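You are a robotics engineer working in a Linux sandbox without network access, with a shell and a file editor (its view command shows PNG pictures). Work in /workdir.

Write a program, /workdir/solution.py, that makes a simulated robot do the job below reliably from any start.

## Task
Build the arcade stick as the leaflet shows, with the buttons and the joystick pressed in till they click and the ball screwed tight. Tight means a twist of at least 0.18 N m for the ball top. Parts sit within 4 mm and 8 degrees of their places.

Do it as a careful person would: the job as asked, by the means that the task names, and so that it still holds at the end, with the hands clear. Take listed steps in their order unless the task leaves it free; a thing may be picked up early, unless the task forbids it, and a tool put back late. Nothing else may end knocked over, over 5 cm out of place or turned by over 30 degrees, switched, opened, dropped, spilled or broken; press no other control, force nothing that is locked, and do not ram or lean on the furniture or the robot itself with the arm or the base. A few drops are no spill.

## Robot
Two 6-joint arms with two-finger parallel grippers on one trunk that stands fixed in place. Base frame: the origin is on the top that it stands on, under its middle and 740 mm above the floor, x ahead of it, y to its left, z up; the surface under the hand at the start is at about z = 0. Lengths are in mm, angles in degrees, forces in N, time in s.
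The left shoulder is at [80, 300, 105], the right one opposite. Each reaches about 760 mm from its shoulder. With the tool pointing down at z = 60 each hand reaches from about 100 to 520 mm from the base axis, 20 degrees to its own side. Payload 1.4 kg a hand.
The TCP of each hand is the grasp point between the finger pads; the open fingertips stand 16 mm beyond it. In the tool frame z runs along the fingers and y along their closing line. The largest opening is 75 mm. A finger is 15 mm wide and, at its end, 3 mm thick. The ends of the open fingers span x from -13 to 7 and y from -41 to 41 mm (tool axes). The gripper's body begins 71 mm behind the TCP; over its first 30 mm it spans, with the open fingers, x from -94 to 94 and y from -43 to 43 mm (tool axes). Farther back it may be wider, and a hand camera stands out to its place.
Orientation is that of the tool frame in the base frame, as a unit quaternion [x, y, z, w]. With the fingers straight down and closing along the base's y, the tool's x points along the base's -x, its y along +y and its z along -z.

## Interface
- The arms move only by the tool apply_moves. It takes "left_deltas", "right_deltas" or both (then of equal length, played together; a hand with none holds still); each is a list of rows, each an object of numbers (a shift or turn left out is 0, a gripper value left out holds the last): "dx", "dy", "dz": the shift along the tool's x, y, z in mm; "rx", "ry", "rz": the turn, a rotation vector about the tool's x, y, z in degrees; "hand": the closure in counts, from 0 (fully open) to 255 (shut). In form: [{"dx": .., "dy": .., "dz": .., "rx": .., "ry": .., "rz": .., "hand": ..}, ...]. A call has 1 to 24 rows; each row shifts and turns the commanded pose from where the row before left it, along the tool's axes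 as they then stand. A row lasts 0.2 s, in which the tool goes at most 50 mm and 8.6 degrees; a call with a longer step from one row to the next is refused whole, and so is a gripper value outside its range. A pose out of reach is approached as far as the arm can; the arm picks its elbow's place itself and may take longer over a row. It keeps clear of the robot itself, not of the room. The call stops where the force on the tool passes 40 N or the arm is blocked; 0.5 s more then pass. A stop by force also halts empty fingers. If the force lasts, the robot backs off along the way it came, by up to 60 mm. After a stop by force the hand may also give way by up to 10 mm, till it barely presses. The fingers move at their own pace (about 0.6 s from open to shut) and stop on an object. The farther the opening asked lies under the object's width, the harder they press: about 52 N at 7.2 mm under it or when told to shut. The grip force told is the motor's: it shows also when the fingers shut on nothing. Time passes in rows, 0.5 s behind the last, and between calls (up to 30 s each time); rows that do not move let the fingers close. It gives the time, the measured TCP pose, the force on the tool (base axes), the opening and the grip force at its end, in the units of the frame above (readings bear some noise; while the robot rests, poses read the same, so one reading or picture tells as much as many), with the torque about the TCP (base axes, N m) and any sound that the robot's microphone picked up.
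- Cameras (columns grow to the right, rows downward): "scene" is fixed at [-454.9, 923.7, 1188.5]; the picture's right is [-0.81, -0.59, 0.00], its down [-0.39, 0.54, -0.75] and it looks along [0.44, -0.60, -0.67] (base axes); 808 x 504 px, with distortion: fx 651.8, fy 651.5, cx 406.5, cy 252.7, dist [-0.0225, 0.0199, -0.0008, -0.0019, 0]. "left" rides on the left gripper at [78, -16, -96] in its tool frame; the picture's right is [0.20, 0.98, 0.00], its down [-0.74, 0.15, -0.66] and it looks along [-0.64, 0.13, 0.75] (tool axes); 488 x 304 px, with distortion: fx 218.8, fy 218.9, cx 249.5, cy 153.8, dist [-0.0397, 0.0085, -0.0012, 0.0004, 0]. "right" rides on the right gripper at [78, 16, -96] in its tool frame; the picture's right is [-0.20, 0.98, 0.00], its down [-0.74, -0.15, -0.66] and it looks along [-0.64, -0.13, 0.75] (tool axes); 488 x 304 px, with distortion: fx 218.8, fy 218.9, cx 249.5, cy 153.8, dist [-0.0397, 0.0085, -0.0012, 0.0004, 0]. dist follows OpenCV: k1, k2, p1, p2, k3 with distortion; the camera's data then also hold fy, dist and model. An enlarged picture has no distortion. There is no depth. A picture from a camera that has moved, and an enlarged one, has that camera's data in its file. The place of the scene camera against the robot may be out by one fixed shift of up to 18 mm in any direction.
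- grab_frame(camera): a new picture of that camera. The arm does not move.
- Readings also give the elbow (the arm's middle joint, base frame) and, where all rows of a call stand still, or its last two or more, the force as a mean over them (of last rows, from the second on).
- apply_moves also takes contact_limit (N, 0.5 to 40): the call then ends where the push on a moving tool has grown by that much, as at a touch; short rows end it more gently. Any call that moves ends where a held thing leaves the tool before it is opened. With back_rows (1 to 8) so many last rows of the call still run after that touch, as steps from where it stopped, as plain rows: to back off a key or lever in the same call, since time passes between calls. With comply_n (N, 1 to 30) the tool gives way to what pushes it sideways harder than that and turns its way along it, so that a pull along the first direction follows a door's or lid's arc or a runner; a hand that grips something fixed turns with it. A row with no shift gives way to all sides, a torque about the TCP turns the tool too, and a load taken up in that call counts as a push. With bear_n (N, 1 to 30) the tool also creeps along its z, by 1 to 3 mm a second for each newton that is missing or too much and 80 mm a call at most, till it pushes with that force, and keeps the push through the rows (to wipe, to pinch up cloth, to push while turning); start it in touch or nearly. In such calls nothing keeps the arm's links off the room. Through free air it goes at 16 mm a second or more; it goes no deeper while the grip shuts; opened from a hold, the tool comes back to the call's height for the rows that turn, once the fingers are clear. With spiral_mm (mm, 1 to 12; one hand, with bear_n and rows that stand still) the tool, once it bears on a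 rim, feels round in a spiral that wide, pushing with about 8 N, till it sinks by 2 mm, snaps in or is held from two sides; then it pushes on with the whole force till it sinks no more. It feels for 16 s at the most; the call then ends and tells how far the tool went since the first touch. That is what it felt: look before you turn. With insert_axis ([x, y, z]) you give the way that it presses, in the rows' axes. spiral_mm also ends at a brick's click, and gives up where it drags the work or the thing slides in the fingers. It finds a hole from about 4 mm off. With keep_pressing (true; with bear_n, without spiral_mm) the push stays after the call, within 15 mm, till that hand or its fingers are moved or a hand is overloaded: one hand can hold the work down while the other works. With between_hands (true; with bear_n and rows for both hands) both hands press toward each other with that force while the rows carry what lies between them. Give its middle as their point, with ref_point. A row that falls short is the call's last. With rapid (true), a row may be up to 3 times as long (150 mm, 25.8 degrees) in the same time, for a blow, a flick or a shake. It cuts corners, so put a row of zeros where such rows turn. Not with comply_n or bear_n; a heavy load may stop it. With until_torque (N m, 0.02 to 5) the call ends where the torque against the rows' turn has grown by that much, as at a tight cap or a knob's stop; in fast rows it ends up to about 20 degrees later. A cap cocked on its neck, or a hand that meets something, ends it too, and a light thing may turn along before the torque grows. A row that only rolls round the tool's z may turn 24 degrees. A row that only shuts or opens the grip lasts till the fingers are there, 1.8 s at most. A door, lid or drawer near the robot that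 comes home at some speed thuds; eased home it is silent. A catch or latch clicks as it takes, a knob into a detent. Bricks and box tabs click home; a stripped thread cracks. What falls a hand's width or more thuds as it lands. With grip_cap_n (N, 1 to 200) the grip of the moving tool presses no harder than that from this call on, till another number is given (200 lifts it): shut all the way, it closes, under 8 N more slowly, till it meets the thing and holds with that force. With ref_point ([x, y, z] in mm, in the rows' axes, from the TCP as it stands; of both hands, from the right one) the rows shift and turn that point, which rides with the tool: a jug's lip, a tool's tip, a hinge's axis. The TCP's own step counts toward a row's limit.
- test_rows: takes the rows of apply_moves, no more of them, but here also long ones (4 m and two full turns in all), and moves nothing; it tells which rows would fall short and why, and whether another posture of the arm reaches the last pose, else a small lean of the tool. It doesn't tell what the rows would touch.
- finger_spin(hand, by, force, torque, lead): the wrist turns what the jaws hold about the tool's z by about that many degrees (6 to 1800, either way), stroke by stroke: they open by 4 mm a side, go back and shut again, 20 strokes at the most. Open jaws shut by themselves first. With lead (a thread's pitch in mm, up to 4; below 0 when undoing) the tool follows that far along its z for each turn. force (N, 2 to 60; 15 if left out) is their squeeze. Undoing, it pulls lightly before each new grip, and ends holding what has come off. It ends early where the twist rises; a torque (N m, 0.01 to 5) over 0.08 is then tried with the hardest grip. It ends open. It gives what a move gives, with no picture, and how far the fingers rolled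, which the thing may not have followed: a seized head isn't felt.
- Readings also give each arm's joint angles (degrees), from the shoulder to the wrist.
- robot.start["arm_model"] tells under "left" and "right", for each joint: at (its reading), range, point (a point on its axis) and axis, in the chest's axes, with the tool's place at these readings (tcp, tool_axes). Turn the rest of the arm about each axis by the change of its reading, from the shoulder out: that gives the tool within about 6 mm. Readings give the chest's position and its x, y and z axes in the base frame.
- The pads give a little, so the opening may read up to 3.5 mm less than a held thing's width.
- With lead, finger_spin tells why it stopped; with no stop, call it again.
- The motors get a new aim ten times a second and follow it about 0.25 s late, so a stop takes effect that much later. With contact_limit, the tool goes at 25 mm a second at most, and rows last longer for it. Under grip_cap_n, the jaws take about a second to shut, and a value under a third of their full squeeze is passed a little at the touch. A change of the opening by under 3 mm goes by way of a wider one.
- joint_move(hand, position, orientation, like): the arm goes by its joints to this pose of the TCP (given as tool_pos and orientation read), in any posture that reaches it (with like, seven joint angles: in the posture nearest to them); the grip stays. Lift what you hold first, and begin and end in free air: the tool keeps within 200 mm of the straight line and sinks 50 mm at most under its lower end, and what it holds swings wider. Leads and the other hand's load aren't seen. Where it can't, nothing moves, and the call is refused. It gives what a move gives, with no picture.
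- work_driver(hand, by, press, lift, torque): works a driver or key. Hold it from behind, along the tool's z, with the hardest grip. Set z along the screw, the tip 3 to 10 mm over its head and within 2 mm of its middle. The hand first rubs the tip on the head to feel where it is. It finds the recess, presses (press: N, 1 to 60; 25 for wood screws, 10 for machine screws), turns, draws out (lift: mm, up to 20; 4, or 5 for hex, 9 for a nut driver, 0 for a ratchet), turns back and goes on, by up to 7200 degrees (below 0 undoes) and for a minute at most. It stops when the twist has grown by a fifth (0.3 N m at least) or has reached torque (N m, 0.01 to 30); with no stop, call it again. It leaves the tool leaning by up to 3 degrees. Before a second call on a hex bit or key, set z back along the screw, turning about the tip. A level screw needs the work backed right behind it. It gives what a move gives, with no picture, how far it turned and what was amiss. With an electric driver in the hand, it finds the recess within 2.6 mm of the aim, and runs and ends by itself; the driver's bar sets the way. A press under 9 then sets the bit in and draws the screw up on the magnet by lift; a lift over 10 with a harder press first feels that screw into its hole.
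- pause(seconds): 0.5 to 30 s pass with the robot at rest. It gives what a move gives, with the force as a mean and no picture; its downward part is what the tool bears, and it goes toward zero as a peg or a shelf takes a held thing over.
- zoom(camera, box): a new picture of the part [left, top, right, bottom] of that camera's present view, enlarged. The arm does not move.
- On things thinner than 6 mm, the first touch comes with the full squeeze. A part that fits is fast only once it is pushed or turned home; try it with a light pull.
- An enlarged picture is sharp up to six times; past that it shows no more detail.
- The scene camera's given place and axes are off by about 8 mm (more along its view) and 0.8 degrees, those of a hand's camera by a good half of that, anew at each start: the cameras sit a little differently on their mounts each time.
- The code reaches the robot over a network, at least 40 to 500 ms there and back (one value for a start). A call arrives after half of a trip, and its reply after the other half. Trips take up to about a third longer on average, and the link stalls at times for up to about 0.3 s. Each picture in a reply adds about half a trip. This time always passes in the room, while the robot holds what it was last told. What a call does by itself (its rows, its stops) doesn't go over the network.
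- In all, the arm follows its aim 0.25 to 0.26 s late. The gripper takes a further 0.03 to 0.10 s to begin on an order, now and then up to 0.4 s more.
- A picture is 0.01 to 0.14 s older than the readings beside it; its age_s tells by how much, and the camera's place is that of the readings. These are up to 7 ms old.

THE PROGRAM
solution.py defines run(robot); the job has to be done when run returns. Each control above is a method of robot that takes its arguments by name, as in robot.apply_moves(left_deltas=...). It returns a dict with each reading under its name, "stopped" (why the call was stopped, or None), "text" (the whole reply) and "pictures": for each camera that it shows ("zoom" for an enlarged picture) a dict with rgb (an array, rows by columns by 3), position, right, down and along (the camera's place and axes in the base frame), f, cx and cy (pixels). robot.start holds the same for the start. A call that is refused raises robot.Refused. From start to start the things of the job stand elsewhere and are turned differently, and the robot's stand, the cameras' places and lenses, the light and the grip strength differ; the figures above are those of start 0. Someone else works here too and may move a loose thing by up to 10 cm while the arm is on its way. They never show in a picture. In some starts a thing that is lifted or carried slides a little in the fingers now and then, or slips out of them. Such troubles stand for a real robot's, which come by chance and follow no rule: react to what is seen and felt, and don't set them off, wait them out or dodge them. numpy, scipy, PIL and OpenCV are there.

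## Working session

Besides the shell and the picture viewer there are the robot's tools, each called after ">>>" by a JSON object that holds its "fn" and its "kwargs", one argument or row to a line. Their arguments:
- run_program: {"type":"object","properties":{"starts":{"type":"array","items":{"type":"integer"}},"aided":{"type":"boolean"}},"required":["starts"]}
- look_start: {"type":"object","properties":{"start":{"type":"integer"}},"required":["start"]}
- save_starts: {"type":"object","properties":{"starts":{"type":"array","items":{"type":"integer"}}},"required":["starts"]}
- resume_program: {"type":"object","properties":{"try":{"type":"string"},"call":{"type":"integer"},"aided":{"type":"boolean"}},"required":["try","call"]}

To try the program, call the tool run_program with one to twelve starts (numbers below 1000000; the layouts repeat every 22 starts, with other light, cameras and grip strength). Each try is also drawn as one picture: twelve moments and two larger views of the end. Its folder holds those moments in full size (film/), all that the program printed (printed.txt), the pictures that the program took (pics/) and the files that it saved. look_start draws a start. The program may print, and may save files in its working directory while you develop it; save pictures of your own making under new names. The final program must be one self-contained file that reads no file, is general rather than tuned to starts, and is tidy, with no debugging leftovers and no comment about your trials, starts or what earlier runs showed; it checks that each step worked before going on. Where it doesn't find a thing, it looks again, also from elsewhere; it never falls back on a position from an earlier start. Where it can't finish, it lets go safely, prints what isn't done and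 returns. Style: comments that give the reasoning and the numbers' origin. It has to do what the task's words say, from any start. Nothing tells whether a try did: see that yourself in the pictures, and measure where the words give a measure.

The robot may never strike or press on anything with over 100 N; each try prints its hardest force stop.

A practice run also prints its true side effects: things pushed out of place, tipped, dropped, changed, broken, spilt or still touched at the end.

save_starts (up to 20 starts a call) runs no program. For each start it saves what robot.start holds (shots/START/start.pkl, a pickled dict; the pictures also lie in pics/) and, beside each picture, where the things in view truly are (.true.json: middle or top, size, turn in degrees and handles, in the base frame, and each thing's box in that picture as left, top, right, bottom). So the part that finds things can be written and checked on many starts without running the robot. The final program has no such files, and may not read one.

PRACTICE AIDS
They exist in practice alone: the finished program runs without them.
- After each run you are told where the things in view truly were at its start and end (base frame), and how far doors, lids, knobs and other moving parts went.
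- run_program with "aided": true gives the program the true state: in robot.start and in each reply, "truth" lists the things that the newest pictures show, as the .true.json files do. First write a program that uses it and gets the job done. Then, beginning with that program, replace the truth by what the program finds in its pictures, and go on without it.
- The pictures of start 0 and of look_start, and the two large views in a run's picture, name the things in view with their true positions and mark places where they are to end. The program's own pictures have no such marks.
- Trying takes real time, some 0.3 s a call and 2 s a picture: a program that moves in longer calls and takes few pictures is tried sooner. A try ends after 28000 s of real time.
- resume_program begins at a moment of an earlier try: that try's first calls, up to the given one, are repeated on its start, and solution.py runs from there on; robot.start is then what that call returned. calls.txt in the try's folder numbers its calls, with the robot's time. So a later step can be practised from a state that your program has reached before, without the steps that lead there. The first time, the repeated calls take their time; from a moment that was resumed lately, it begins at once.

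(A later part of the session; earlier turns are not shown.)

View /workdir/tmp/a.png

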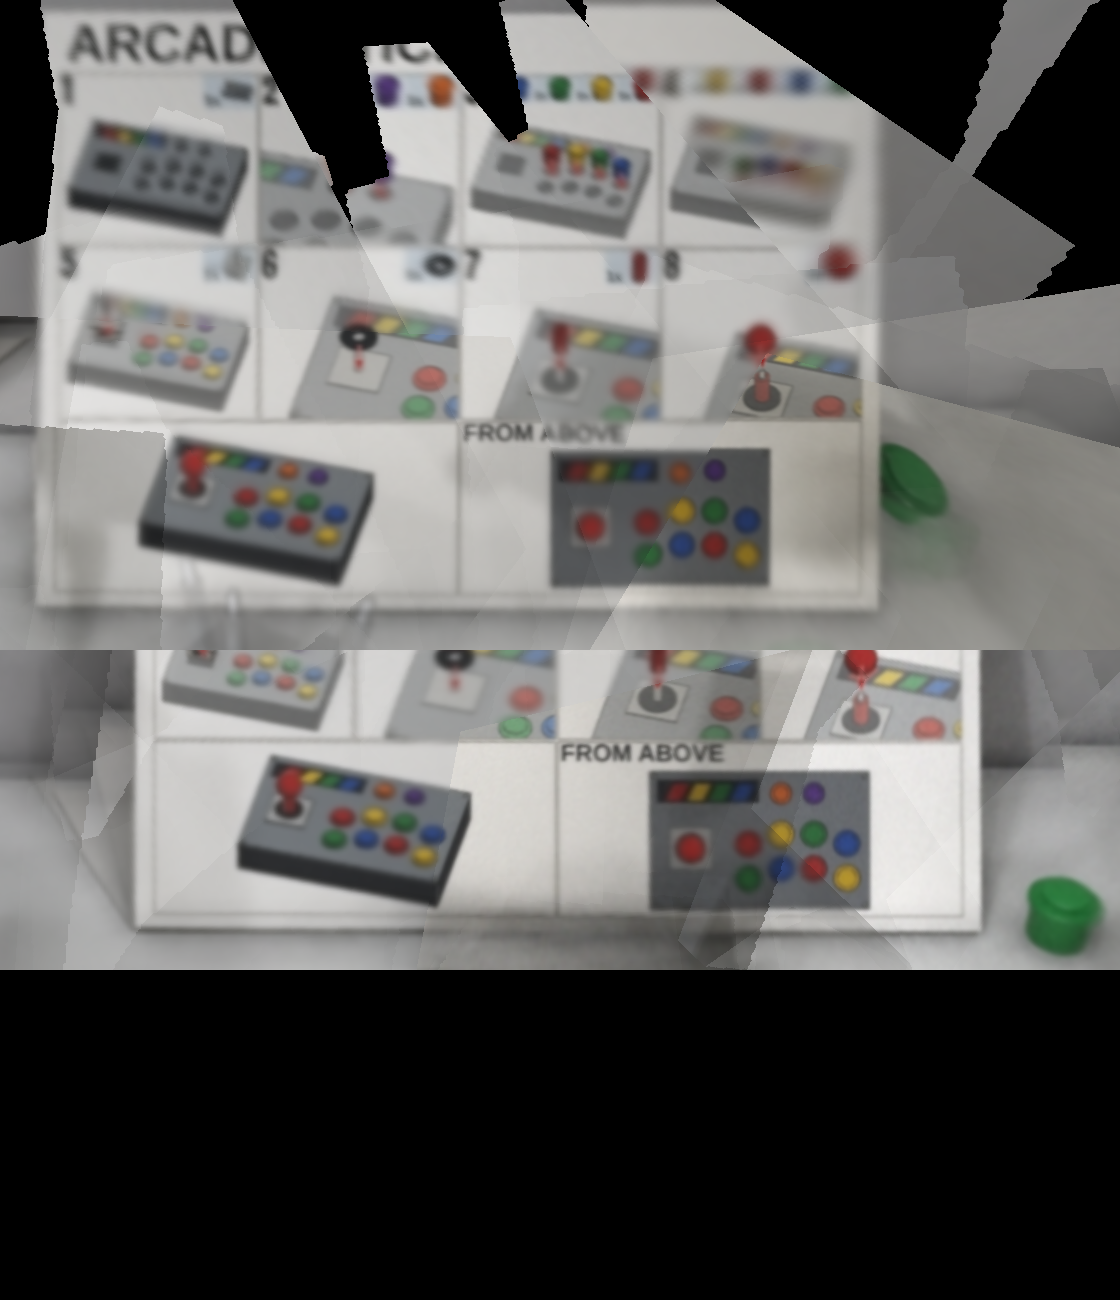

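```bash
cd /workdir; ls; ls src dev tmp | head -150; wc -l src/*.py; cat notes.txt | tail -30
```

```text
dev
notes.txt
pics
runs
shots
solution.py
src
start0
tmp
dev:
at.py
build.py
e1.py
e2.py
e3.py
e4.py
e5.py
fake.py
fk.sh
kin0.py
lg.py
lib.py
m1.py
m2.py
m3.py
m4.py
m5.py
main.py
replay.py
views.py
vis0.py

src:
a_base.py
b_arm.py
c_vision.py
d_models.py
e_find.py
f_clear.py
g_bench.py
h_plan.py
i_scout.py
j_job.py
z_dev.py

tmp:
a.png
a1.py
a2.py
a3.py
a4.py
a5.py
a6.py
a7.py
a8.py
a9.py
all.py
b.png
bound.pkl
cal1.pkl
cal10.pkl
cal15.pkl
casem.py
d1.py
ed.py
f.pkl
f1.txt
f2.txt
fake
h_job_old.py
k1.py
lay.png
lay.py
lf.pkl
lf.py
lf2.py
m.py
m1.py
mont.py
nudges.pkl
old1.pkl
old10.pkl
old15.pkl
p0.txt
p1.txt
p2.py
plans.py
q.py
r.py
r1.py
r2.py
r3.py
ref.png
s1.py
s2.py
s3.py
s4.py
scenes0.png
scenes1.png
scenes2.png
scenes3.png
scenes4.png
src_017
src_019
src_022
t1.py
t2.py
t3.py
t4.py
truth.pkl
w1.py
x.py
y.py
   123 src/a_base.py
   367 src/b_arm.py
   197 src/c_vision.py
   155 src/d_models.py
   295 src/e_find.py
   179 src/f_clear.py
   214 src/g_bench.py
   162 src/h_plan.py
   185 src/i_scout.py
   378 src/j_job.py
    92 src/z_dev.py
  2347 total
022_start53 -292.5882562342109 [514.15   0.19  29.95]
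022_start47 -78.98102003955354 [523.51   2.2   29.14]
022_start52 -239.40607459505316 [529.14  -0.92  28.79]
```

```bash
cd /workdir; cat src/a_base.py src/b_arm.py
```

```text
"""Builds the arcade stick that the leaflet shows.

Lengths are in mm, forces in N and angles in radians unless a comment says otherwise.
A pose is a 4 x 4 matrix.  A part's frame has its origin in the middle of its foot; the
case's frame has it in the middle of the top plate, x along the long side.
"""
import itertools
from collections import namedtuple
from dataclasses import dataclass

import cv2
import numpy as np
from scipy.optimize import least_squares
from scipy.spatial.transform import Rotation

DEGREE = np.pi / 180
UP = np.array([0.0, 0.0, 1.0])


class Setback(Exception):
    """A step did not work out; the job can go on after a new look."""


class Refusal(Setback):
    """The robot has refused a call, and nothing has moved."""


# ---------------------------------------------------------------- geometry

def turn(vector):
    vector = np.array(vector, float)
    return Rotation.from_rotvec(vector.reshape(-1, 3)).as_matrix().reshape(vector.shape + (3,))


def turn_vector(matrix):
    return Rotation.from_matrix(matrix.reshape(-1, 3, 3)).as_rotvec().reshape(matrix.shape[:-1])


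def pose(rotation, position):
    rotation, position = np.asarray(rotation, float), np.asarray(position, float)
    result = np.zeros(np.broadcast_shapes(rotation.shape[:-2], position.shape[:-1]) + (4, 4))
    result[..., :3, :3], result[..., :3, 3], result[..., 3, 3] = rotation, position, 1
    return result


def inverse(frame):
    return np.linalg.inv(frame)


def shift(x=0.0, y=0.0, z=0.0):
    return pose(np.eye(3), (x, y, z))


def upright(x, y, z=0.0, yaw=0.0):
    return pose(turn(np.multiply.outer(yaw, UP)), np.stack(np.broadcast_arrays(x, y, z), -1))


def twist(step):
    """The pose for a shift and a rotation vector."""
    return pose(turn(step[..., 3:6]), step[..., :3])


def untwist(frame):
    return np.concatenate([frame[..., :3, 3], turn_vector(frame[..., :3, :3])], -1)


def carry(frame, points):
    return np.asarray(points, float) @ np.swapaxes(frame[..., :3, :3], -1, -2) + frame[..., None, :3, 3]


def place_of(frame):
    return frame[..., :3, 3]


def yaw_of(frame):
    """Told by the y axis, which stays level on a leaning hand and on a part that has fallen over."""
    return np.arctan2(-frame[..., 0, 1], frame[..., 1, 1])


def tilt_of(frame):
    return np.arccos(np.clip(frame[..., 2, 2], -1, 1))


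def length(vector):
    return np.linalg.norm(vector, axis=-1)


def apart(first, second):
    """The level distance between two points."""
    return length((first - second)[..., :2])


def unit(vector):
    return vector / np.maximum(length(vector), 1e-9)[..., None]


def level(vector):
    return vector * np.array([1.0, 1.0, 0.0])


def wrap(angle, period=2 * np.pi):
    return (angle + period / 2) % period - period / 2


def hand_turn(yaw, pitch):
    """Fingers down, the camera looking along `yaw`, the tips swung that way by `pitch`."""
    swing = turn(np.multiply.outer(pitch, [0, -1, 0]))
    return turn(np.multiply.outer(yaw, UP)) @ swing @ np.diag([-1.0, 1.0, -1.0])


def ring(radius, z=0.0, count=48):
    angle = np.arange(count) * 2 * np.pi / count
    return np.column_stack([radius * np.cos(angle), radius * np.sin(angle), np.full(count, z)])


def drum(radius, low, high):
    return np.vstack([ring(radius, low), ring(radius, high)])


def block(*axes):
    return np.array(list(itertools.product(*axes)), float)


# ---------------------------------------------------------------- the arm

# Measured on this kind of arm: the motors' stiffness (N m/rad) and how far the aim
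# has to lead a joint before its friction lets go.
STIFFNESS = np.array([80.0, 80.0, 80.0, 10.0, 10.0, 10.0])
FRICTION = np.array([0.35, 1.0, 0.8, 0.55, 0.55, 0.55]) * DEGREE
# The joints' true angles differ from their readings by an offset, a sag under the
# arm's weight (per N m) and play in the gears.  These are the usual values and their
# spread; the calibration finds the present ones.
USUAL_ERRORS = np.array([[0, 0, 0, 0, 0, 0],
                         [0, 0.06, 0.12, 0.4, 0.7, 0],
                         [0.1, 0.05, 0.05, 0.08, 0.08, 0.15]]) * DEGREE
ERROR_SPREAD = np.array([[2.5, 2.5, 2.5, 2.5, 2.5, 2.5],
                         [0.001, 0.05, 0.06, 0.25, 0.25, 0.001],
                         [0.06, 0.04, 0.04, 0.06, 0.06, 0.15]]) * DEGREE
# The arm's foot may also stand off its place and lean (three shifts, three turns).
USUAL_FOOT = np.array([0, 0, 0, 0, -0.8 * DEGREE, 0])
FOOT_SPREAD = np.array([10, 4, 3, 0.5 * DEGREE, 0.5 * DEGREE, 1e-4])
# Rough masses (kg) of the links behind joints 2 to 6, only for the shape of the sag.
LINK_MASSES = np.array([1.3, 1.0, 0.45, 0.4, 0.7])
# An aim beyond a joint's range is clipped and so lost track of; friction lead and
# the controller's scatter need this much room.
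LIMIT_ROOM = 2.5 * DEGREE
FULL_OPENING = 75.0


class Link:
    """The robot's controls.  A refusal becomes a Setback, and sounds are kept till they are cleared."""

    def __init__(self, robot):
        self.robot, self.start, self.heard = robot, robot.start, ""

    def call(self, control, **arguments):
        try:
            reply = getattr(self.robot, control)(**arguments)
        except self.robot.Refused as refusal:
            raise Refusal(f"{control} was refused: {refusal}") from None
        self.heard += f" {reply.get('heard') or ''}"
        return reply


class Arm:
    """One arm, steered joint by joint.

    The robot only takes steps of a commanded pose and never tells that pose, so it is
    set once by joint_move and from then on kept here as the joint angles `aim`.
    """

    def __init__(self, link, side):
        self.link, self.side = link, side
        model = link.start["arm_model"][side]
        chest = np.array(link.start["chest position"], float)
        self.used = [i for i, (low, high) in enumerate(model["range"]) if low < high]
        self.at = np.radians(model["at"])[self.used]
        self.limits = np.radians(model["range"])[self.used].T
        self.points = np.array(model["point"])[self.used] + chest
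        self.axes = unit(np.array(model["axis"])[self.used])
        rotation = Rotation.from_matrix(np.transpose(model["tool_axes"])).as_matrix()
        self.tool_at = pose(rotation, model["tcp"] + chest)
        self.screws = np.zeros((6, 4, 4))
        self.screws[:, :3, :3] = np.cross(np.eye(3), self.axes[:, None])
        self.screws[:, :3, 3] = np.cross(self.points, self.axes)
        self.base = self.points[0]
        self.sense = np.sign(self.axes[0, 2])   # the arms are mirrored: joint 1 counts inward on both
        self.errors, self.foot = USUAL_ERRORS.copy(), np.eye(4)
        self.given_mount = inverse(self.tool_at) @ camera_pose(link.start["pictures"][side])
        self.mount = self.given_mount
        self.aim = None
        self.bias = np.zeros(6)   # the part of aim minus reading that is not friction
        self.way = np.zeros(6)    # -1 to 1: on which side of its play each gear stands
        self.q = self.at
        self.read(link.start)

    # ---- kinematics; all of it also works on stacks of postures

    def links(self, q):
        """How each link has moved from the model's posture."""
        angle = (q - self.at)[..., None, None]
        steps = np.eye(4) + np.sin(angle) * self.screws + (1 - np.cos(angle)) * (self.screws @ self.screws)
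        for i in range(1, 6):
            steps[..., i, :, :] = steps[..., i - 1, :, :] @ steps[..., i, :, :]
        return steps

    def nominal(self, q):
        return self.links(q)[..., 5, :, :] @ self.tool_at

    def chain(self, q):
        """The tool's pose and each joint's axis and point."""
        links = self.links(q)
        axes = np.einsum("...ij,...j->...i", links[..., :3, :3], self.axes)
        points = np.einsum("...ij,...j->...i", links[..., :3, :3], self.points) + place_of(links)
        return links[..., 5, :, :] @ self.tool_at, axes, points

    def jacobian(self, q):
        tool, axes, points = self.chain(q)
        columns = np.concatenate([np.cross(axes, place_of(tool)[..., None, :] - points), axes], -1)
        return tool, np.swapaxes(columns, -1, -2)

    def moments(self, q):
        """The weight's moment about each joint, in N m."""
        tool, axes, points = self.chain(q)
        hand = carry(tool, [[-38, 0, -110]])
        centres = np.concatenate([(points[..., 1:3, :] + points[..., 2:4, :]) / 2, points[..., 4:, :], hand], -2)
        levers = centres[..., None, :, :] - points[..., :, None, :]
        borne = np.triu(np.ones((6, 5)), -1) * LINK_MASSES * 9.81e-3
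        return (np.cross(np.einsum("...jmk,jm->...jk", levers, borne), -UP) * axes).sum(-1)

    def bend(self, q, way=0.0, errors=None):
        """True minus read joint angles."""
        offset, sag, play = self.errors if errors is None else errors
        return offset + sag * self.moments(q) - play * way

    def tool_for(self, q, way=0.0):
        return self.foot @ self.nominal(q + self.bend(q, way))

    def true_chain(self, q, way=0.0):
        tool, axes, points = self.chain(q + self.bend(q, way))
        return self.foot @ tool, axes @ self.foot[:3, :3].T, carry(self.foot, points)

    @property
    def tool(self):
        return self.tool_for(self.q, self.way)

    def solve(self, targets):
        """Joint readings that truly put the tool at these poses, and whether they exist."""
        targets = inverse(self.foot) @ targets
        wrist = carry(targets, [[-44, 0, -166]])[..., 0, :] - self.base
        heading = np.arctan2(wrist[..., 1], wrist[..., 0])
        q = np.zeros(heading.shape + (6,)) + np.array([0, 15, 90, 60, 90, 0]) * DEGREE
        q[..., 0] = self.sense * heading
        q[..., 5] = self.sense * wrap(heading - yaw_of(targets))
        weight = np.array([1, 1, 1, 200, 200, 200])   # a radian counts as the hand's length
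        for _ in range(16):
            tool, jacobian = self.jacobian(q)
            miss = weight * self.difference(tool, targets)
            jacobian = jacobian * weight[:, None]
            across = np.swapaxes(jacobian, -1, -2)
            step = np.linalg.solve(across @ jacobian + 9 * np.eye(6), across @ miss[..., None])[..., 0]
            q = q + step / np.maximum(1, np.abs(step).max(-1, keepdims=True) / 0.4)
        q = q - self.bend(q - self.bend(q))
        return q, (length(miss) < 0.1) & (self.range_left(q) > 0)

    @staticmethod
    def difference(start, end):
        rotation = end[..., :3, :3] @ np.swapaxes(start[..., :3, :3], -1, -2)
        return np.concatenate([place_of(end) - place_of(start), turn_vector(rotation)], -1)

    def range_left(self, q):
        room = np.minimum(q - self.limits[0], self.limits[1] - q).min(-1) - LIMIT_ROOM
        return np.minimum(room, q[..., 2] - 15 * DEGREE)   # a straight elbow cannot be steered

    # ---- readings

    def read(self, reply):
        def value(name):
            return np.array(reply[self.side + "_" + name], float)

        # The angles are told to 0.1 degree (0.7 mm at the tool), the tool's place to
        # 0.1 mm: weigh each by its rounding.
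        q = np.radians(value("joint angles")[self.used])
        told = pose(Rotation.from_quat(value("orientation")).as_matrix(), value("tool_pos"))
        tool, jacobian = self.jacobian(q)
        weight = np.array([1, 1, 1, 80, 80, 80]) / 0.05
        system = np.vstack([jacobian * weight[:, None], np.eye(6) / (0.03 * DEGREE)])
        q = q + np.linalg.lstsq(system, np.r_[weight * self.difference(tool, told), np.zeros(6)], rcond=None)[0]
        self.arrive(q)
        self.opening = float(value("opening"))
        self.force = value("mean force" if self.side + "_mean force" in reply else "force")
        self.torque = value("torque")
        return reply

    def read_picture(self, picture):
        """The arm creeps on by a mm or two after a move; a picture's data tell where it has got to."""
        tool, jacobian = self.jacobian(self.q)
        miss = self.difference(tool, camera_pose(picture) @ inverse(self.given_mount))
        self.arrive(self.q + np.linalg.solve(jacobian, miss))
        return picture

    def arrive(self, q):
        self.way = np.clip(self.way + (q - self.q) / (0.2 * DEGREE), -1, 1)
        self.q = q

    # ---- motion

    def move(self, control, **arguments):
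        """Makes a call that moves the arm.  Till it has run to its end, the commanded pose is unknown."""
        self.aim = None
        reply = self.read(self.link.call(control, **arguments))
        if reply["stopped"]:
            raise Setback(f"the {self.side} arm was stopped: {reply['stopped']}")
        if "out of reach" in reply["text"]:
            raise Setback(f"the {self.side} arm has fallen short")

    def aim_at(self, aim):
        """Sets the commanded pose outright."""
        aim = np.clip(aim, self.limits[0] + DEGREE / 2, self.limits[1] - DEGREE / 2)
        target = self.nominal(aim)
        self.move("joint_move", hand=self.side, position=place_of(target).tolist(),
                  orientation=Rotation.from_matrix(target[:3, :3]).as_quat().tolist())
        self.aim = aim

    def anchor(self):
        """Makes the commanded pose known again, without moving the arm."""
        if self.aim is not None:
            return
        try:
            self.aim_at(self.q + self.bias)
        except Refusal:
            # The arm stands at the edge of what the robot allows; a step toward the middle of its reach leaves it.
            out = level(place_of(self.tool) - self.base)
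            self.play(np.r_[12 * (np.sign(300 - length(out)) * unit(out) + UP) @ self.tool[:3, :3], 0, 0, 0][None])
            self.aim_at(self.q + self.bias)

    def play(self, steps, opening=None, **options):
        rows = [dict(zip(("dx", "dy", "dz", "rx", "ry", "rz"), np.r_[step[:3], np.degrees(step[3:])].tolist()))
                for step in steps.round(9)]
        if opening is not None:
            rows[0]["hand"] = int(round(255 * (1 - np.clip(opening / FULL_OPENING, 0, 1))))
        for first in range(0, len(rows), 24):
            self.move("apply_moves", **{self.side + "_deltas": rows[first:first + 24]}, **options)

    def send(self, aims, opening=None, **options):
        """Plays these aims, a row each (more where a step is too long for one)."""
        path = [self.aim]
        for aim in np.clip(aims, self.limits[0] + DEGREE / 2, self.limits[1] - DEGREE / 2):
            for count in itertools.count(1):
                part = np.linspace(path[-1], aim, count + 1)
                steps = self.steps(part)
                if length(steps[:, :3]).max() < 49 and length(steps[:, 3:]).max() < 8.5 * DEGREE:
                    break
            path += list(part[1:])
        self.play(self.steps(np.array(path)), opening, **options)
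        self.aim = path[-1]

    def steps(self, path):
        tools = self.nominal(path)
        return untwist(inverse(tools[:-1]) @ tools[1:])

    def follow(self, postures, pace=30.0, opening=None, wait=0, free=True, **options):
        """Goes through these postures at `pace` mm a row, leading each joint by its friction.

        It first waits so many rows for the fingers.  A move that isn't `free` may be held back.
        """
        self.anchor()
        path = np.vstack([self.q, postures])
        steps = self.steps(path)
        # 4.5 mm count as a degree, so that turns of the hand take their time too.
        spans = np.maximum.reduce([length(steps[:, :3]), length(steps[:, 3:]) * 260,
                                   np.abs(np.diff(path, axis=0)).max(1) * 200])
        along = np.r_[0, np.cumsum(spans + 1e-6)]
        count = int(np.ceil(along[-1] / pace)) + (2 if along[-1] > 8 else 0)
        speed = np.minimum(np.minimum(np.arange(count) + 1.0, count - np.arange(count) - 0.5), 2.0)
        marks = np.r_[0, np.cumsum(speed)] / speed.sum() * along[-1]
        path = np.column_stack([np.interp(marks, along, joint) for joint in path.T])
        lead, aims = np.clip(self.aim - self.q - self.bias, -FRICTION, FRICTION), []
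        for before, after in zip(path, path[1:]):
            lead = np.where(np.abs(after - before) > 0.03 * DEGREE, np.sign(after - before) * FRICTION, lead)
            aims.append(after + self.bias + lead)
        self.send([self.aim] * wait + aims + aims[-1:], opening, **options)
        short = length(place_of(self.nominal(path[-1]) - self.nominal(self.q)))
        if free and short > 6: print("dev: short", round(short, 1), self.force, np.degrees(path[-1] - self.q))  # dev
        # Friction alone leaves up to about 8 mm.
        if free and short > 16:
            self.aim = None
            raise Setback(f"the {self.side} arm is held back")
        # Each row adds a little scatter to the robot's own aim; where the joints end tells of it.
        moved = free & (np.abs(path[-1] - path[max(0, count - 2)]) > 0.4 * DEGREE)
        self.aim = self.aim - np.where(moved, 0.5 * np.clip(path[-1] - self.q, -DEGREE, DEGREE), 0)

    def line(self, target, start=None):
        """Postures along the straight way to a pose of the tool, or None."""
        start = self.tool if start is None else start
        step = self.difference(start, target)
        share = np.linspace(0, 1, int(max(length(step[:3]), 200 * length(step[3:])) / 12) + 2)[1:, None]
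        q, found = self.solve(pose(turn(share * step[3:]) @ start[:3, :3], place_of(start) + share * step[:3]))
        return q if found[-1] and found.mean() > 0.6 else None

    def go(self, target, pace=14.0, opening=None, wait=0, free=True):
        postures = self.line(target)
        if postures is None:
            raise Setback(f"the {self.side} arm cannot reach {place_of(target).round()}")
        self.follow(postures, pace, opening, wait, free)

    def fingers(self, opening, rows=3, **options):
        self.anchor()
        self.send([self.aim] * rows, opening, **options)

    def nudge(self, step, learn=True):
        """Turns some joints by a little, while the others rest inside their friction.

        Rows scatter by about 1 mm; joint_move repeats to a third of that.
        """
        side = np.sign(step)
        self.aim_at(self.q + step + self.bias + side * FRICTION)
        self.read(self.link.call("pause", seconds=0.5))   # the wrist creeps for that long
        if learn:
            seen = np.clip(self.aim - self.q - side * FRICTION, -1.5 * DEGREE, 1.5 * DEGREE)
            self.bias = np.where(side != 0, seen, self.bias)

    def levers(self, point):
        """Where a point that rides with the tool is, and how each joint moves it (a row each)."""
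        tool, axes, points = self.true_chain(self.q, self.way)
        here = carry(tool, [point])[0]
        return here, np.cross(axes, here - points)

    def sink(self, point, depth, learn=False):
        """Lowers a point of the tool by the shoulder alone, which moves it nearly straight down."""
        self.nudge(np.eye(6)[1] * -depth / self.levers(point)[1][1, 2], learn)

    def trim(self, point, goal, above=0.0, across=0.45, yaw=None, tries=5):
        """Holds a point of the tool so high above `goal` that sinking brings it there.

        The two wrist joints do it, at the cost of a quarter degree of tilt for each mm:
        they are the ones that can make small steps.
        """
        for _ in range(tries):
            here, levers = self.levers(point)
            step = np.zeros(6)
            if yaw is not None:
                step[5] = self.sense * wrap(yaw_of(self.tool) - yaw)
                step[5] *= abs(step[5]) > 0.25 * DEGREE
            step[[1, 3, 4]] = np.linalg.solve(levers[[1, 3, 4]].T, goal - here - levers[5] * step[5])
            step[1] += above / levers[1, 2]
            effect = length(levers * step[:, None])
            step[:5] *= (effect > [0, 1.4, 0, across, across, 0])[:5]
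            if not step.any():
                return
            if max(effect[3], effect[4]) > 4:
                miss = np.r_[goal + above * UP - here, 0, 0, 0]
                step = np.linalg.lstsq(self.jacobian(self.q)[1], miss, rcond=None)[0]
                step *= np.abs(step) > 0.1 * DEGREE
            self.nudge(step)

    def lead_for(self, point, force, torque=np.zeros(3)):
        """How far the aim has to lead each joint for a point of the tool to push and twist so hard.

        Led by just that, the soft wrist doesn't swerve.
        """
        axes = self.true_chain(self.q, self.way)[1]
        return (self.levers(point)[1] @ force / 1000 + axes @ torque) / STIFFNESS

    def press(self, point, force, rows=3):
        """Pushes straight down at a point that already touches, the force growing evenly."""
        self.anchor()
        goal = self.q + self.bias + self.lead_for(point, -force * UP) + np.eye(6)[1] * FRICTION
        self.send(list(np.linspace(self.aim, goal, rows + 1)[1:]) + [goal])

    def pinned(self, point):
        """Whether something holds a point of the tool from the sides, as a stud holds what sits on it.

        The wrist is led 6 mm one way and 12 back, with 3 N at the most.
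        """
        places, per_mm = [], np.eye(6)[4] / length(self.levers(point)[1][4])
        for step in (6, -12):
            self.nudge(step * per_mm, False)
            places.append(self.levers(point)[0])
        print("dev: pinned", apart(*places), self.force)  # dev
        self.nudge(apart(*places) / 2 * per_mm, False)
        return apart(*places) < 7.5

    def wring(self, torque):
        """Twists clockwise about the upright, with that torque at most; returns what the thing bears at rest."""
        lead = self.lead_for(np.zeros(3), np.zeros(3), -torque * UP)
        lead[5] += np.sign(lead[5]) * FRICTION[5]
        self.aim_at(self.q + self.bias + lead)
        self.read(self.link.call("pause", seconds=0.5))
        return self.torque[2]
```

```bash
cd /workdir; cat src/c_vision.py src/d_models.py
```

```text
# ---------------------------------------------------------------- pictures and edge fitting

def camera_pose(picture):
    axes = np.column_stack([picture["right"], picture["down"], picture["along"]])
    return pose(Rotation.from_matrix(axes).as_matrix(), picture["position"])


def sample(image, pixels):
    pixels = np.asarray(pixels, np.float32)
    grid = pixels.reshape(len(pixels), -1, 2)
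    values = cv2.remap(image, grid[..., 0], grid[..., 1], cv2.INTER_LINEAR, borderMode=cv2.BORDER_REPLICATE)
    return values.reshape(pixels.shape[:-1] + image.shape[2:])


class View:
    """A picture of a hand's camera, with the posture that it was taken in."""

    def __init__(self, picture, arm):
        self.arm, self.q, self.way, self.opening = arm, arm.q, arm.way, arm.opening
        image = cv2.GaussianBlur(np.asarray(picture["rgb"], np.float32), (0, 0), 0.7)
        # The brightest greys (table, paper or case) give the white point and the level.
        least = image[::3, ::3].reshape(-1, 3)
        order = np.argsort(least.min(1))
        white = least[order[int(0.75 * len(order)):int(0.95 * len(order))]].mean(0)
        self.image = image / np.maximum(white, 1)
        self.size = np.array(image.shape[1::-1])
        self.focal = np.array([picture["f"], picture.get("fy", picture["f"])])
        self.centre = np.array([picture["cx"], picture["cy"]])
        self.distortion = np.array(picture.get("dist", np.zeros(5)), float)
        self.locate()

    def locate(self):
        self.tool = self.arm.tool_for(self.q, self.way)
        self.camera = self.tool @ self.arm.mount
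        self.eye = place_of(self.camera)

    def depth(self, points):
        return (points - self.eye) @ self.camera[:3, 2]

    def sharpness(self, points):
        """Pixels per mm."""
        return self.focal[0] / length(points - self.eye)

    def pixels(self, points):
        local = (np.asarray(points, float) - self.eye) @ self.camera[:3, :3]
        x, y = np.moveaxis(local[..., :2] / np.maximum(local[..., 2:], 1), -1, 0)
        k1, k2, p1, p2 = self.distortion[:4]
        r2 = np.minimum(x * x + y * y, 3)   # the lens model holds only within the picture
        gain = 1 + k1 * r2 + k2 * r2 * r2
        cross = 2 * np.clip(x * y, -2, 2)
        bent = [x * gain + p1 * cross + p2 * (r2 + 2 * np.minimum(x * x, 3)),
                y * gain + p2 * cross + p1 * (r2 + 2 * np.minimum(y * y, 3))]
        return np.stack(bent, -1) * self.focal + self.centre

    def on_plane(self, pixels, z):
        flat = (np.reshape(pixels, (-1, 1, 2)) - self.centre) / self.focal
        flat = cv2.undistortPoints(flat, np.eye(3), self.distortion).reshape(-1, 2)
        rays = np.column_stack([flat, np.ones(len(flat))]) @ self.camera[:3, :3].T
        return self.eye + rays * ((z - self.eye[2]) / np.minimum(rays[:, 2:], -1e-3))

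    def within(self, pixels, border=3):
        return ((pixels > border) & (pixels < self.size - 1 - border)).all(-1)

    def hull(self, points):
        """The corners of a convex body's outline: their numbers, pixels and the sides' normals."""
        pixels = self.pixels(points)
        numbers = cv2.convexHull(pixels.astype(np.float32), returnPoints=False)[:, 0]
        corners = pixels[numbers]
        sides = np.roll(corners, -1, 0) - corners
        return numbers, corners, unit(sides[:, ::-1] * [1, -1])

    def cover(self, bodies=(), margin=3):
        """A mask of what the hand, and these convex bodies, hide."""
        mask = np.zeros(self.size[::-1], np.uint8)
        for body in [carry(self.tool, piece.points) for piece in hand_pieces(self.opening)] + list(bodies):
            if (self.depth(body) > 5).all():
                cv2.fillConvexPoly(mask, np.clip(self.hull(body)[1], -9999, 9999).round().astype(np.int32), 1)
        return cv2.dilate(mask, np.ones((2 * margin + 1,) * 2, np.uint8))

    def shows(self, points, mask):
        pixels = self.pixels(points)
        return self.within(pixels) & (self.depth(points) > 20) & (sample(mask, pixels) == 0)


# A convex piece of a model.  `tint` is the direction in RGB in which its inside differs
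# from what lies around it: None where it only hides other pieces, EITHER for bare metal
# that may look lighter or darker.  A `solid` piece hides all outlines that run inside
# its own, a flat one only those below it.  `wall` is the depth of a hole's wall.  A patch
# on a side shows only from where it `faces`.
Piece = namedtuple("Piece", "points tint solid wall faces", defaults=(True, 0.0, None))
DARK = -np.ones(3) / 3
EITHER = np.ones(3) / 3
Fit = namedtuple("Fit", "pose information support count")


def hand_pieces(opening):
    """The fingers and the gripper's body in the tool's frame, as measured from the side."""
    pieces = [Piece(block((-94, 7), (-70, 70), (-64, -90)), None)]
    for side in (-1, 1):
        def cut(z, back, thick):
            inner = side * opening / 2
            front = 6.5 if z > 0 else 7.0
            return [(front, inner, z), (front, inner + side * thick, z), (back, inner, z), (back, inner + side, z)]

        tip, bend, waist = cut(16, -6.1, 2.7), cut(-11.8, -27.4, 7.2), cut(-30, -39.9, 14.8)
        root = cut(-52, -80, 25) + cut(-70, -94, 25)
        pieces += [Piece(np.array(tip + bend), DARK), Piece(np.array(bend + waist), DARK),
                   Piece(np.array(waist + root), None)]
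    return pieces


def trace(view, frame, pieces, mask):
    """Points on the visible outlines of a model, with normals, tints and weights."""
    hulls = [view.hull(carry(frame, piece.points)) for piece in pieces]
    eye, found = carry(inverse(frame), [view.eye])[0], []
    for piece, (numbers, corners, normals) in zip(pieces, hulls):
        if piece.tint is None or not view.within(corners, -40).any():
            continue
        if piece.faces is not None and unit(eye - piece.points[0]) @ piece.faces < 0.3:
            continue
        sides = length(np.roll(corners, -1, 0) - corners)
        along = np.r_[0, np.cumsum(sides)]
        count = int(np.clip(along[-1] / 3, 12, 140))
        marks = (np.arange(count) + 0.5) * along[-1] / count
        side = np.searchsorted(along, marks) - 1
        share = ((marks - along[side]) / sides[side])[:, None]
        points = piece.points[numbers[side]] * (1 - share) + piece.points[np.roll(numbers, -1)[side]] * share
        normals, weights = normals[side], np.ones(count)
        pixels = view.pixels(carry(frame, points))
        if piece.wall:
            # On the far side the wall shows, so the dark begins lower and less sharply.
            far = ((view.pixels(carry(frame, points - piece.wall * UP)) - pixels) * normals).sum(1) < 0
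            points[far, 2] -= piece.wall
            weights[far] = 0.25
        keep = view.shows(carry(frame, points), mask)
        for other, (_, other_corners, other_normals) in zip(pieces, hulls):
            above = other.faces is None and other.points[:, 2].min() > piece.points[:, 2].max() + 0.5
            if other is not piece and (other.solid or above):
                keep &= ((pixels @ other_normals.T) - (other_corners * other_normals).sum(1)).max(1) > 0.7
        found.append(np.column_stack([points, normals, np.tile(piece.tint, (count, 1)), weights,
                                      np.full(count, piece.tint is EITHER)])[keep])
    found = np.vstack(found + [np.zeros((0, 10))])
    return found[:, :3], found[:, 3:5], found[:, 5:8], found[:, 8], found[:, 9] > 0


def find_edges(view, pixels, normals, tints, either, reach):
    """How far along each normal the nearest strong edge lies, and how strong it is."""
    offsets = np.arange(-reach - 1, reach + 1.01, 0.5)
    profiles = np.einsum("nkc,nc->nk", sample(view.image, pixels[:, None] + normals[:, None] * offsets[:, None]), tints)
    slopes = profiles[:, :-2] - profiles[:, 2:]
    slopes[either] = np.abs(slopes[either])
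    before, middle, after = slopes[:, :-2], slopes[:, 1:-1], slopes[:, 2:]
    scores = middle * (middle >= before) * (middle >= after) * np.exp(-0.5 * (offsets[2:-2] / reach) ** 2)
    best = np.arange(len(pixels)), scores.argmax(1)
    bow = np.minimum(before[best] - 2 * middle[best] + after[best], -1e-9)
    between = np.clip(0.5 * (before[best] - after[best]) / bow, -0.5, 0.5)
    return offsets[2:-2][best[1]] + 0.5 * between, np.where(scores[best] > 0, middle[best], 0)


def fit(view, frame, pieces, spread, reach, pivot=None, mask=None):
    """Moves a model from `frame` till its outlines lie on the picture's edges.

    `spread` tells how far it may be off (three shifts, three turns, in the axes of the
    pose `pivot`), `reach` how many pixels to search at first.  The result's support is
    the share of the outline that found an edge.
    """
    pivot = frame if pivot is None else pivot
    mask = view.cover() if mask is None else mask
    local = inverse(pivot) @ frame
    # The seventh unknown is how much blur and gamma thicken all shapes, in pixels.
    prior = np.diag(1 / np.r_[spread, 0.15] ** 2)
    state = np.zeros(7)
    while True:
        frame = pivot @ twist(state) @ local
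        points, normals, tints, weights, either = trace(view, frame, pieces, mask)
        if len(points) < 8:
            return Fit(frame, prior[:6, :6], 0.0, 0)
        pixels = view.pixels(carry(frame, points))
        offsets, strength = find_edges(view, pixels, normals, tints, either, reach)
        edges = pixels + normals * offsets[:, None]
        strong = strength > 0.012   # about three times the grain of a picture
        for _ in range(4):
            nudges = np.vstack([np.zeros(6), np.diag([0.05] * 3 + [2e-4] * 3)])
            moved = view.pixels(carry(pivot @ twist(state[:6] + nudges) @ local, points))
            gaps = ((edges - moved) * normals).sum(-1) - state[6]
            slopes = np.column_stack([(gaps[0] - gaps[1:]).T / nudges.sum(0), np.ones(len(points))])
            # Neighbouring points err together, so each counts as good to half a pixel only.
            trust = weights * strong / (0.25 + (gaps[0] * 2.5 / reach) ** 2)
            information = slopes.T @ (slopes * trust[:, None]) + prior
            state = state + np.linalg.solve(information, slopes.T @ (trust * gaps[0]) - prior @ state)
        if reach <= 2:
            good = strong & (np.abs(gaps[0]) < 0.9)
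            return Fit(pivot @ twist(state) @ local, inverse(inverse(information)[:6, :6]),
                       weights[good].sum() / weights.sum(), int(good.sum()))
        reach = max(2.0, reach * 0.6)


# ---------------------------------------------------------------- the parts and the case

# The plastics' colours against white (RGB), and their hues in degrees.
COLOURS = {"red": (0.76, 0.22, 0.19), "orange": (0.95, 0.50, 0.17), "yellow": (0.87, 0.71, 0.14),
           "green": (0.22, 0.55, 0.29), "blue": (0.21, 0.39, 0.79), "purple": (0.44, 0.27, 0.67)}
HUES = {"red": 3, "orange": 25, "yellow": 47, "green": 132, "blue": 221, "purple": 265}

# Sizes as measured in enlarged pictures of the parts.
CASE_HEIGHT, CASE_HALF = 52.0, np.array([140.0, 88.0])
FLANGE_AT = 22.0        # a button's flange rests on the plate this far above its foot
PLATE_AT = 27.5         # likewise the joystick's mounting plate
PLATE_TOP, SHOULDER_AT, SHAFT_TOP = 29.0, 62.0, 73.0
STAND_HEIGHT = 14.0     # the washer lies on a stand
SLEEVE_HEIGHT = 31.0
BALL_RADIUS, BALL_MIDDLE = 17.5, 14.5


@dataclass(eq=False)
class Kind:
    """A kind of part.

    `pieces` model its outline; `radius` and `height` bound it.  The fingers close on
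    `width`, at `grip` above the foot, and their tips reach `below` lower than that.
    `fallen` lists how else it can come to rest: the tilt of its axis and its middle's height.
    """
    name: str
    colour: str
    pieces: list
    radius: float
    height: float
    width: float
    grip: float
    below: float
    fallen: tuple = ()


def chroma(colour):
    """The direction in RGB in which a colour differs from every grey, so shadows don't show."""
    rgb = np.array(COLOURS[colour])
    return unit(rgb - rgb.mean()) * 0.7


def button(colour, body):
    tint = chroma(colour)
    pieces = [Piece(np.vstack([ring(body - 1.5), drum(body, 1.8, FLANGE_AT)]), tint),
              Piece(np.vstack([drum(body + 1.95, FLANGE_AT, 24.8), ring(body + 1.1, 25.7)]), tint),
              Piece(np.vstack([drum(body - 2.75, 25, 28), ring(body - 3.8, 29.2), ring(5, 29.8)]), tint)]
    # On its side it rests on the foot's rim and on the wider flange, which lifts the top by 5 degrees.
    return Kind(colour + " button", colour, pieces, body + 2, 30.0, 2 * body + 3.9, 23.5, 9.0,
                ((85 * DEGREE, body + 1.3), (np.pi, 15.0)))


def ball_points():
    heights = BALL_RADIUS * np.sin(np.linspace(-np.arcsin(BALL_MIDDLE / BALL_RADIUS), 1.5, 22))
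    return np.vstack([ring(np.sqrt(BALL_RADIUS ** 2 - z * z), BALL_MIDDLE + z) for z in heights])


def joystick_pieces():
    """Mounting plate, body, shaft, threaded stud, and the dark switch on each side of the body."""
    pieces = [Piece(block((-27, 27), (-27, 27), (PLATE_AT, PLATE_TOP)), EITHER, False),
              Piece(block((-22.25, 22.25), (-22.25, 22.25), (0, PLATE_AT)), None, False),
              Piece(drum(4.5, PLATE_TOP, SHOULDER_AT), EITHER),
              Piece(np.vstack([drum(3, SHOULDER_AT, SHAFT_TOP - 1), ring(2, SHAFT_TOP)]), EITHER)]
    for side in turn(np.arange(4)[:, None] * np.pi / 2 * UP):
        pieces.append(Piece(block((22.3,), (-12, 12), (5.5, 17.5)) @ side.T, DARK, False, faces=side[:, 0]))
    return pieces


BUTTONS = {colour: button(colour, 11.8 if colour in ("orange", "purple") else 14.8) for colour in COLOURS}
BUTTON_KINDS = list(BUTTONS.values())
JOYSTICK = Kind("joystick", None, joystick_pieces(), 38.0, SHAFT_TOP, 9.0, 50.0, 12.0)
WASHER = Kind("dust washer", None, [Piece(drum(20, 0, 2), DARK)], 20.0, 2.0, 40.0, 1.0, 6.0)
SLEEVE = Kind("shaft sleeve", "red", [Piece(drum(8, 0, SLEEVE_HEIGHT), chroma("red"))],
              8.0, SLEEVE_HEIGHT, 16.0, 23.0, 9.0, ((np.pi / 2, 8.0),))
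BALL = Kind("ball top", "red", [Piece(ball_points(), chroma("red"))],
            BALL_RADIUS, 32.0, 2 * BALL_RADIUS, BALL_MIDDLE, 9.0)
KINDS = BUTTON_KINDS + [JOYSTICK, WASHER, SLEEVE, BALL]

# The leaflet's steps 2 to 8: which part goes where, with its foot in the case's frame.
# On the way there, so far above that place, it meets its hole or the stud (`entry`), the fit
# gets close (`rim`), and the hand has to stop (`stop`).
Seat = namedtuple("Seat", "kind place entry rim stop")
BUTTON_SEATS = [Seat(BUTTONS[colour], (x, y, -FLANGE_AT), FLANGE_AT, FLANGE_AT, 10.5) for colour, x, y in (
    ("orange", 26, 60), ("purple", 68, 60),
    ("red", -16, -4), ("yellow", 26, 8), ("green", 68, 8), ("blue", 110, -4),
    ("green", -16, -48), ("blue", 26, -36), ("red", 68, -36), ("yellow", 110, -48))]
STICK_SEAT = Seat(JOYSTICK, (-89, -10, -PLATE_AT), PLATE_AT, PLATE_AT, 2.0)


def seat_on_shaft(kind, foot, rim, stop):
    return Seat(kind, (*STICK_SEAT.place[:2], foot - PLATE_AT), SHAFT_TOP - foot, rim - foot, stop - foot)


# The washer falls the last 10 mm, since the fingertips reach below it.
WASHER_SEAT = seat_on_shaft(WASHER, PLATE_TOP, SHOULDER_AT, PLATE_TOP + 10)
SLEEVE_SEAT = seat_on_shaft(SLEEVE, PLATE_TOP + WASHER.height, SHOULDER_AT, PLATE_TOP + 7)
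BALL_SEAT = seat_on_shaft(BALL, SHOULDER_AT, SHAFT_TOP, SHOULDER_AT + 2)
SNAP_SEATS = BUTTON_SEATS + [STICK_SEAT]
SEATS = SNAP_SEATS + [WASHER_SEAT, SLEEVE_SEAT, BALL_SEAT]


def placed(pieces, frame):
    return [piece._replace(points=carry(frame, piece.points)) for piece in pieces]


def middle_of(kind, frame):
    return place_of(frame) + frame[..., :3, 2] * kind.height / 2


def resting(kind, middle, yaw=0.0, tilt=0.0):
    return pose(turn(yaw * UP) @ turn([0, tilt, 0]), middle) @ shift(z=-kind.height / 2)


def hole_piece(seat):
    if seat is STICK_SEAT:
        outline = block((-22.55, 22.55), (-22.55, 22.55), (0,))
    else:
        outline = ring(seat.kind.radius - 1.75)
    return Piece(outline + (*seat.place[:2], 0), DARK, False, 3.0)


def label_pieces():
    """The dark strip on the case with its four coloured patches."""
    pieces = [Piece(block((-131, -1), (47, 77.2), (0,)), DARK, False)]
    for x, colour in ((-105.6, "red"), (-78.2, "yellow"), (-50.9, "green"), (-23.6, "blue")):
        corners = block((-9.9, 9.9), (-10.5, 10.5), (0,))
        corners[:, 0] += 0.495 * corners[:, 1]
        pieces.append(Piece(corners + (x, 62.1, 0), unit(np.array(COLOURS[colour])) * 0.6, False))
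    return pieces


def seated_pieces(seat):
    """What shows of a part in its seat, in the part's frame."""
    if seat in BUTTON_SEATS:
        return seat.kind.pieces[1:]
    return [piece._replace(solid=piece.solid and seat is not WASHER_SEAT)
            for piece in seat.kind.pieces if piece.faces is None]


def case_pieces(filled, done):
    """What shows on top of the case when the first `filled` seats hold their parts.

    A part that is not among the first `done` may still stand high, so it only counts for what it hides.
    """
    pieces = label_pieces() + [hole_piece(seat) for seat in SNAP_SEATS[filled:]]
    for number, seat in enumerate(SEATS[:filled]):
        pieces += [piece if number < done else piece._replace(tint=None)
                   for piece in placed(seated_pieces(seat), shift(*seat.place))]
    return pieces


def case_body(case):
    return carry(case, block((-CASE_HALF[0], CASE_HALF[0]), (-CASE_HALF[1], CASE_HALF[1]), (-CASE_HEIGHT, 0)))
```

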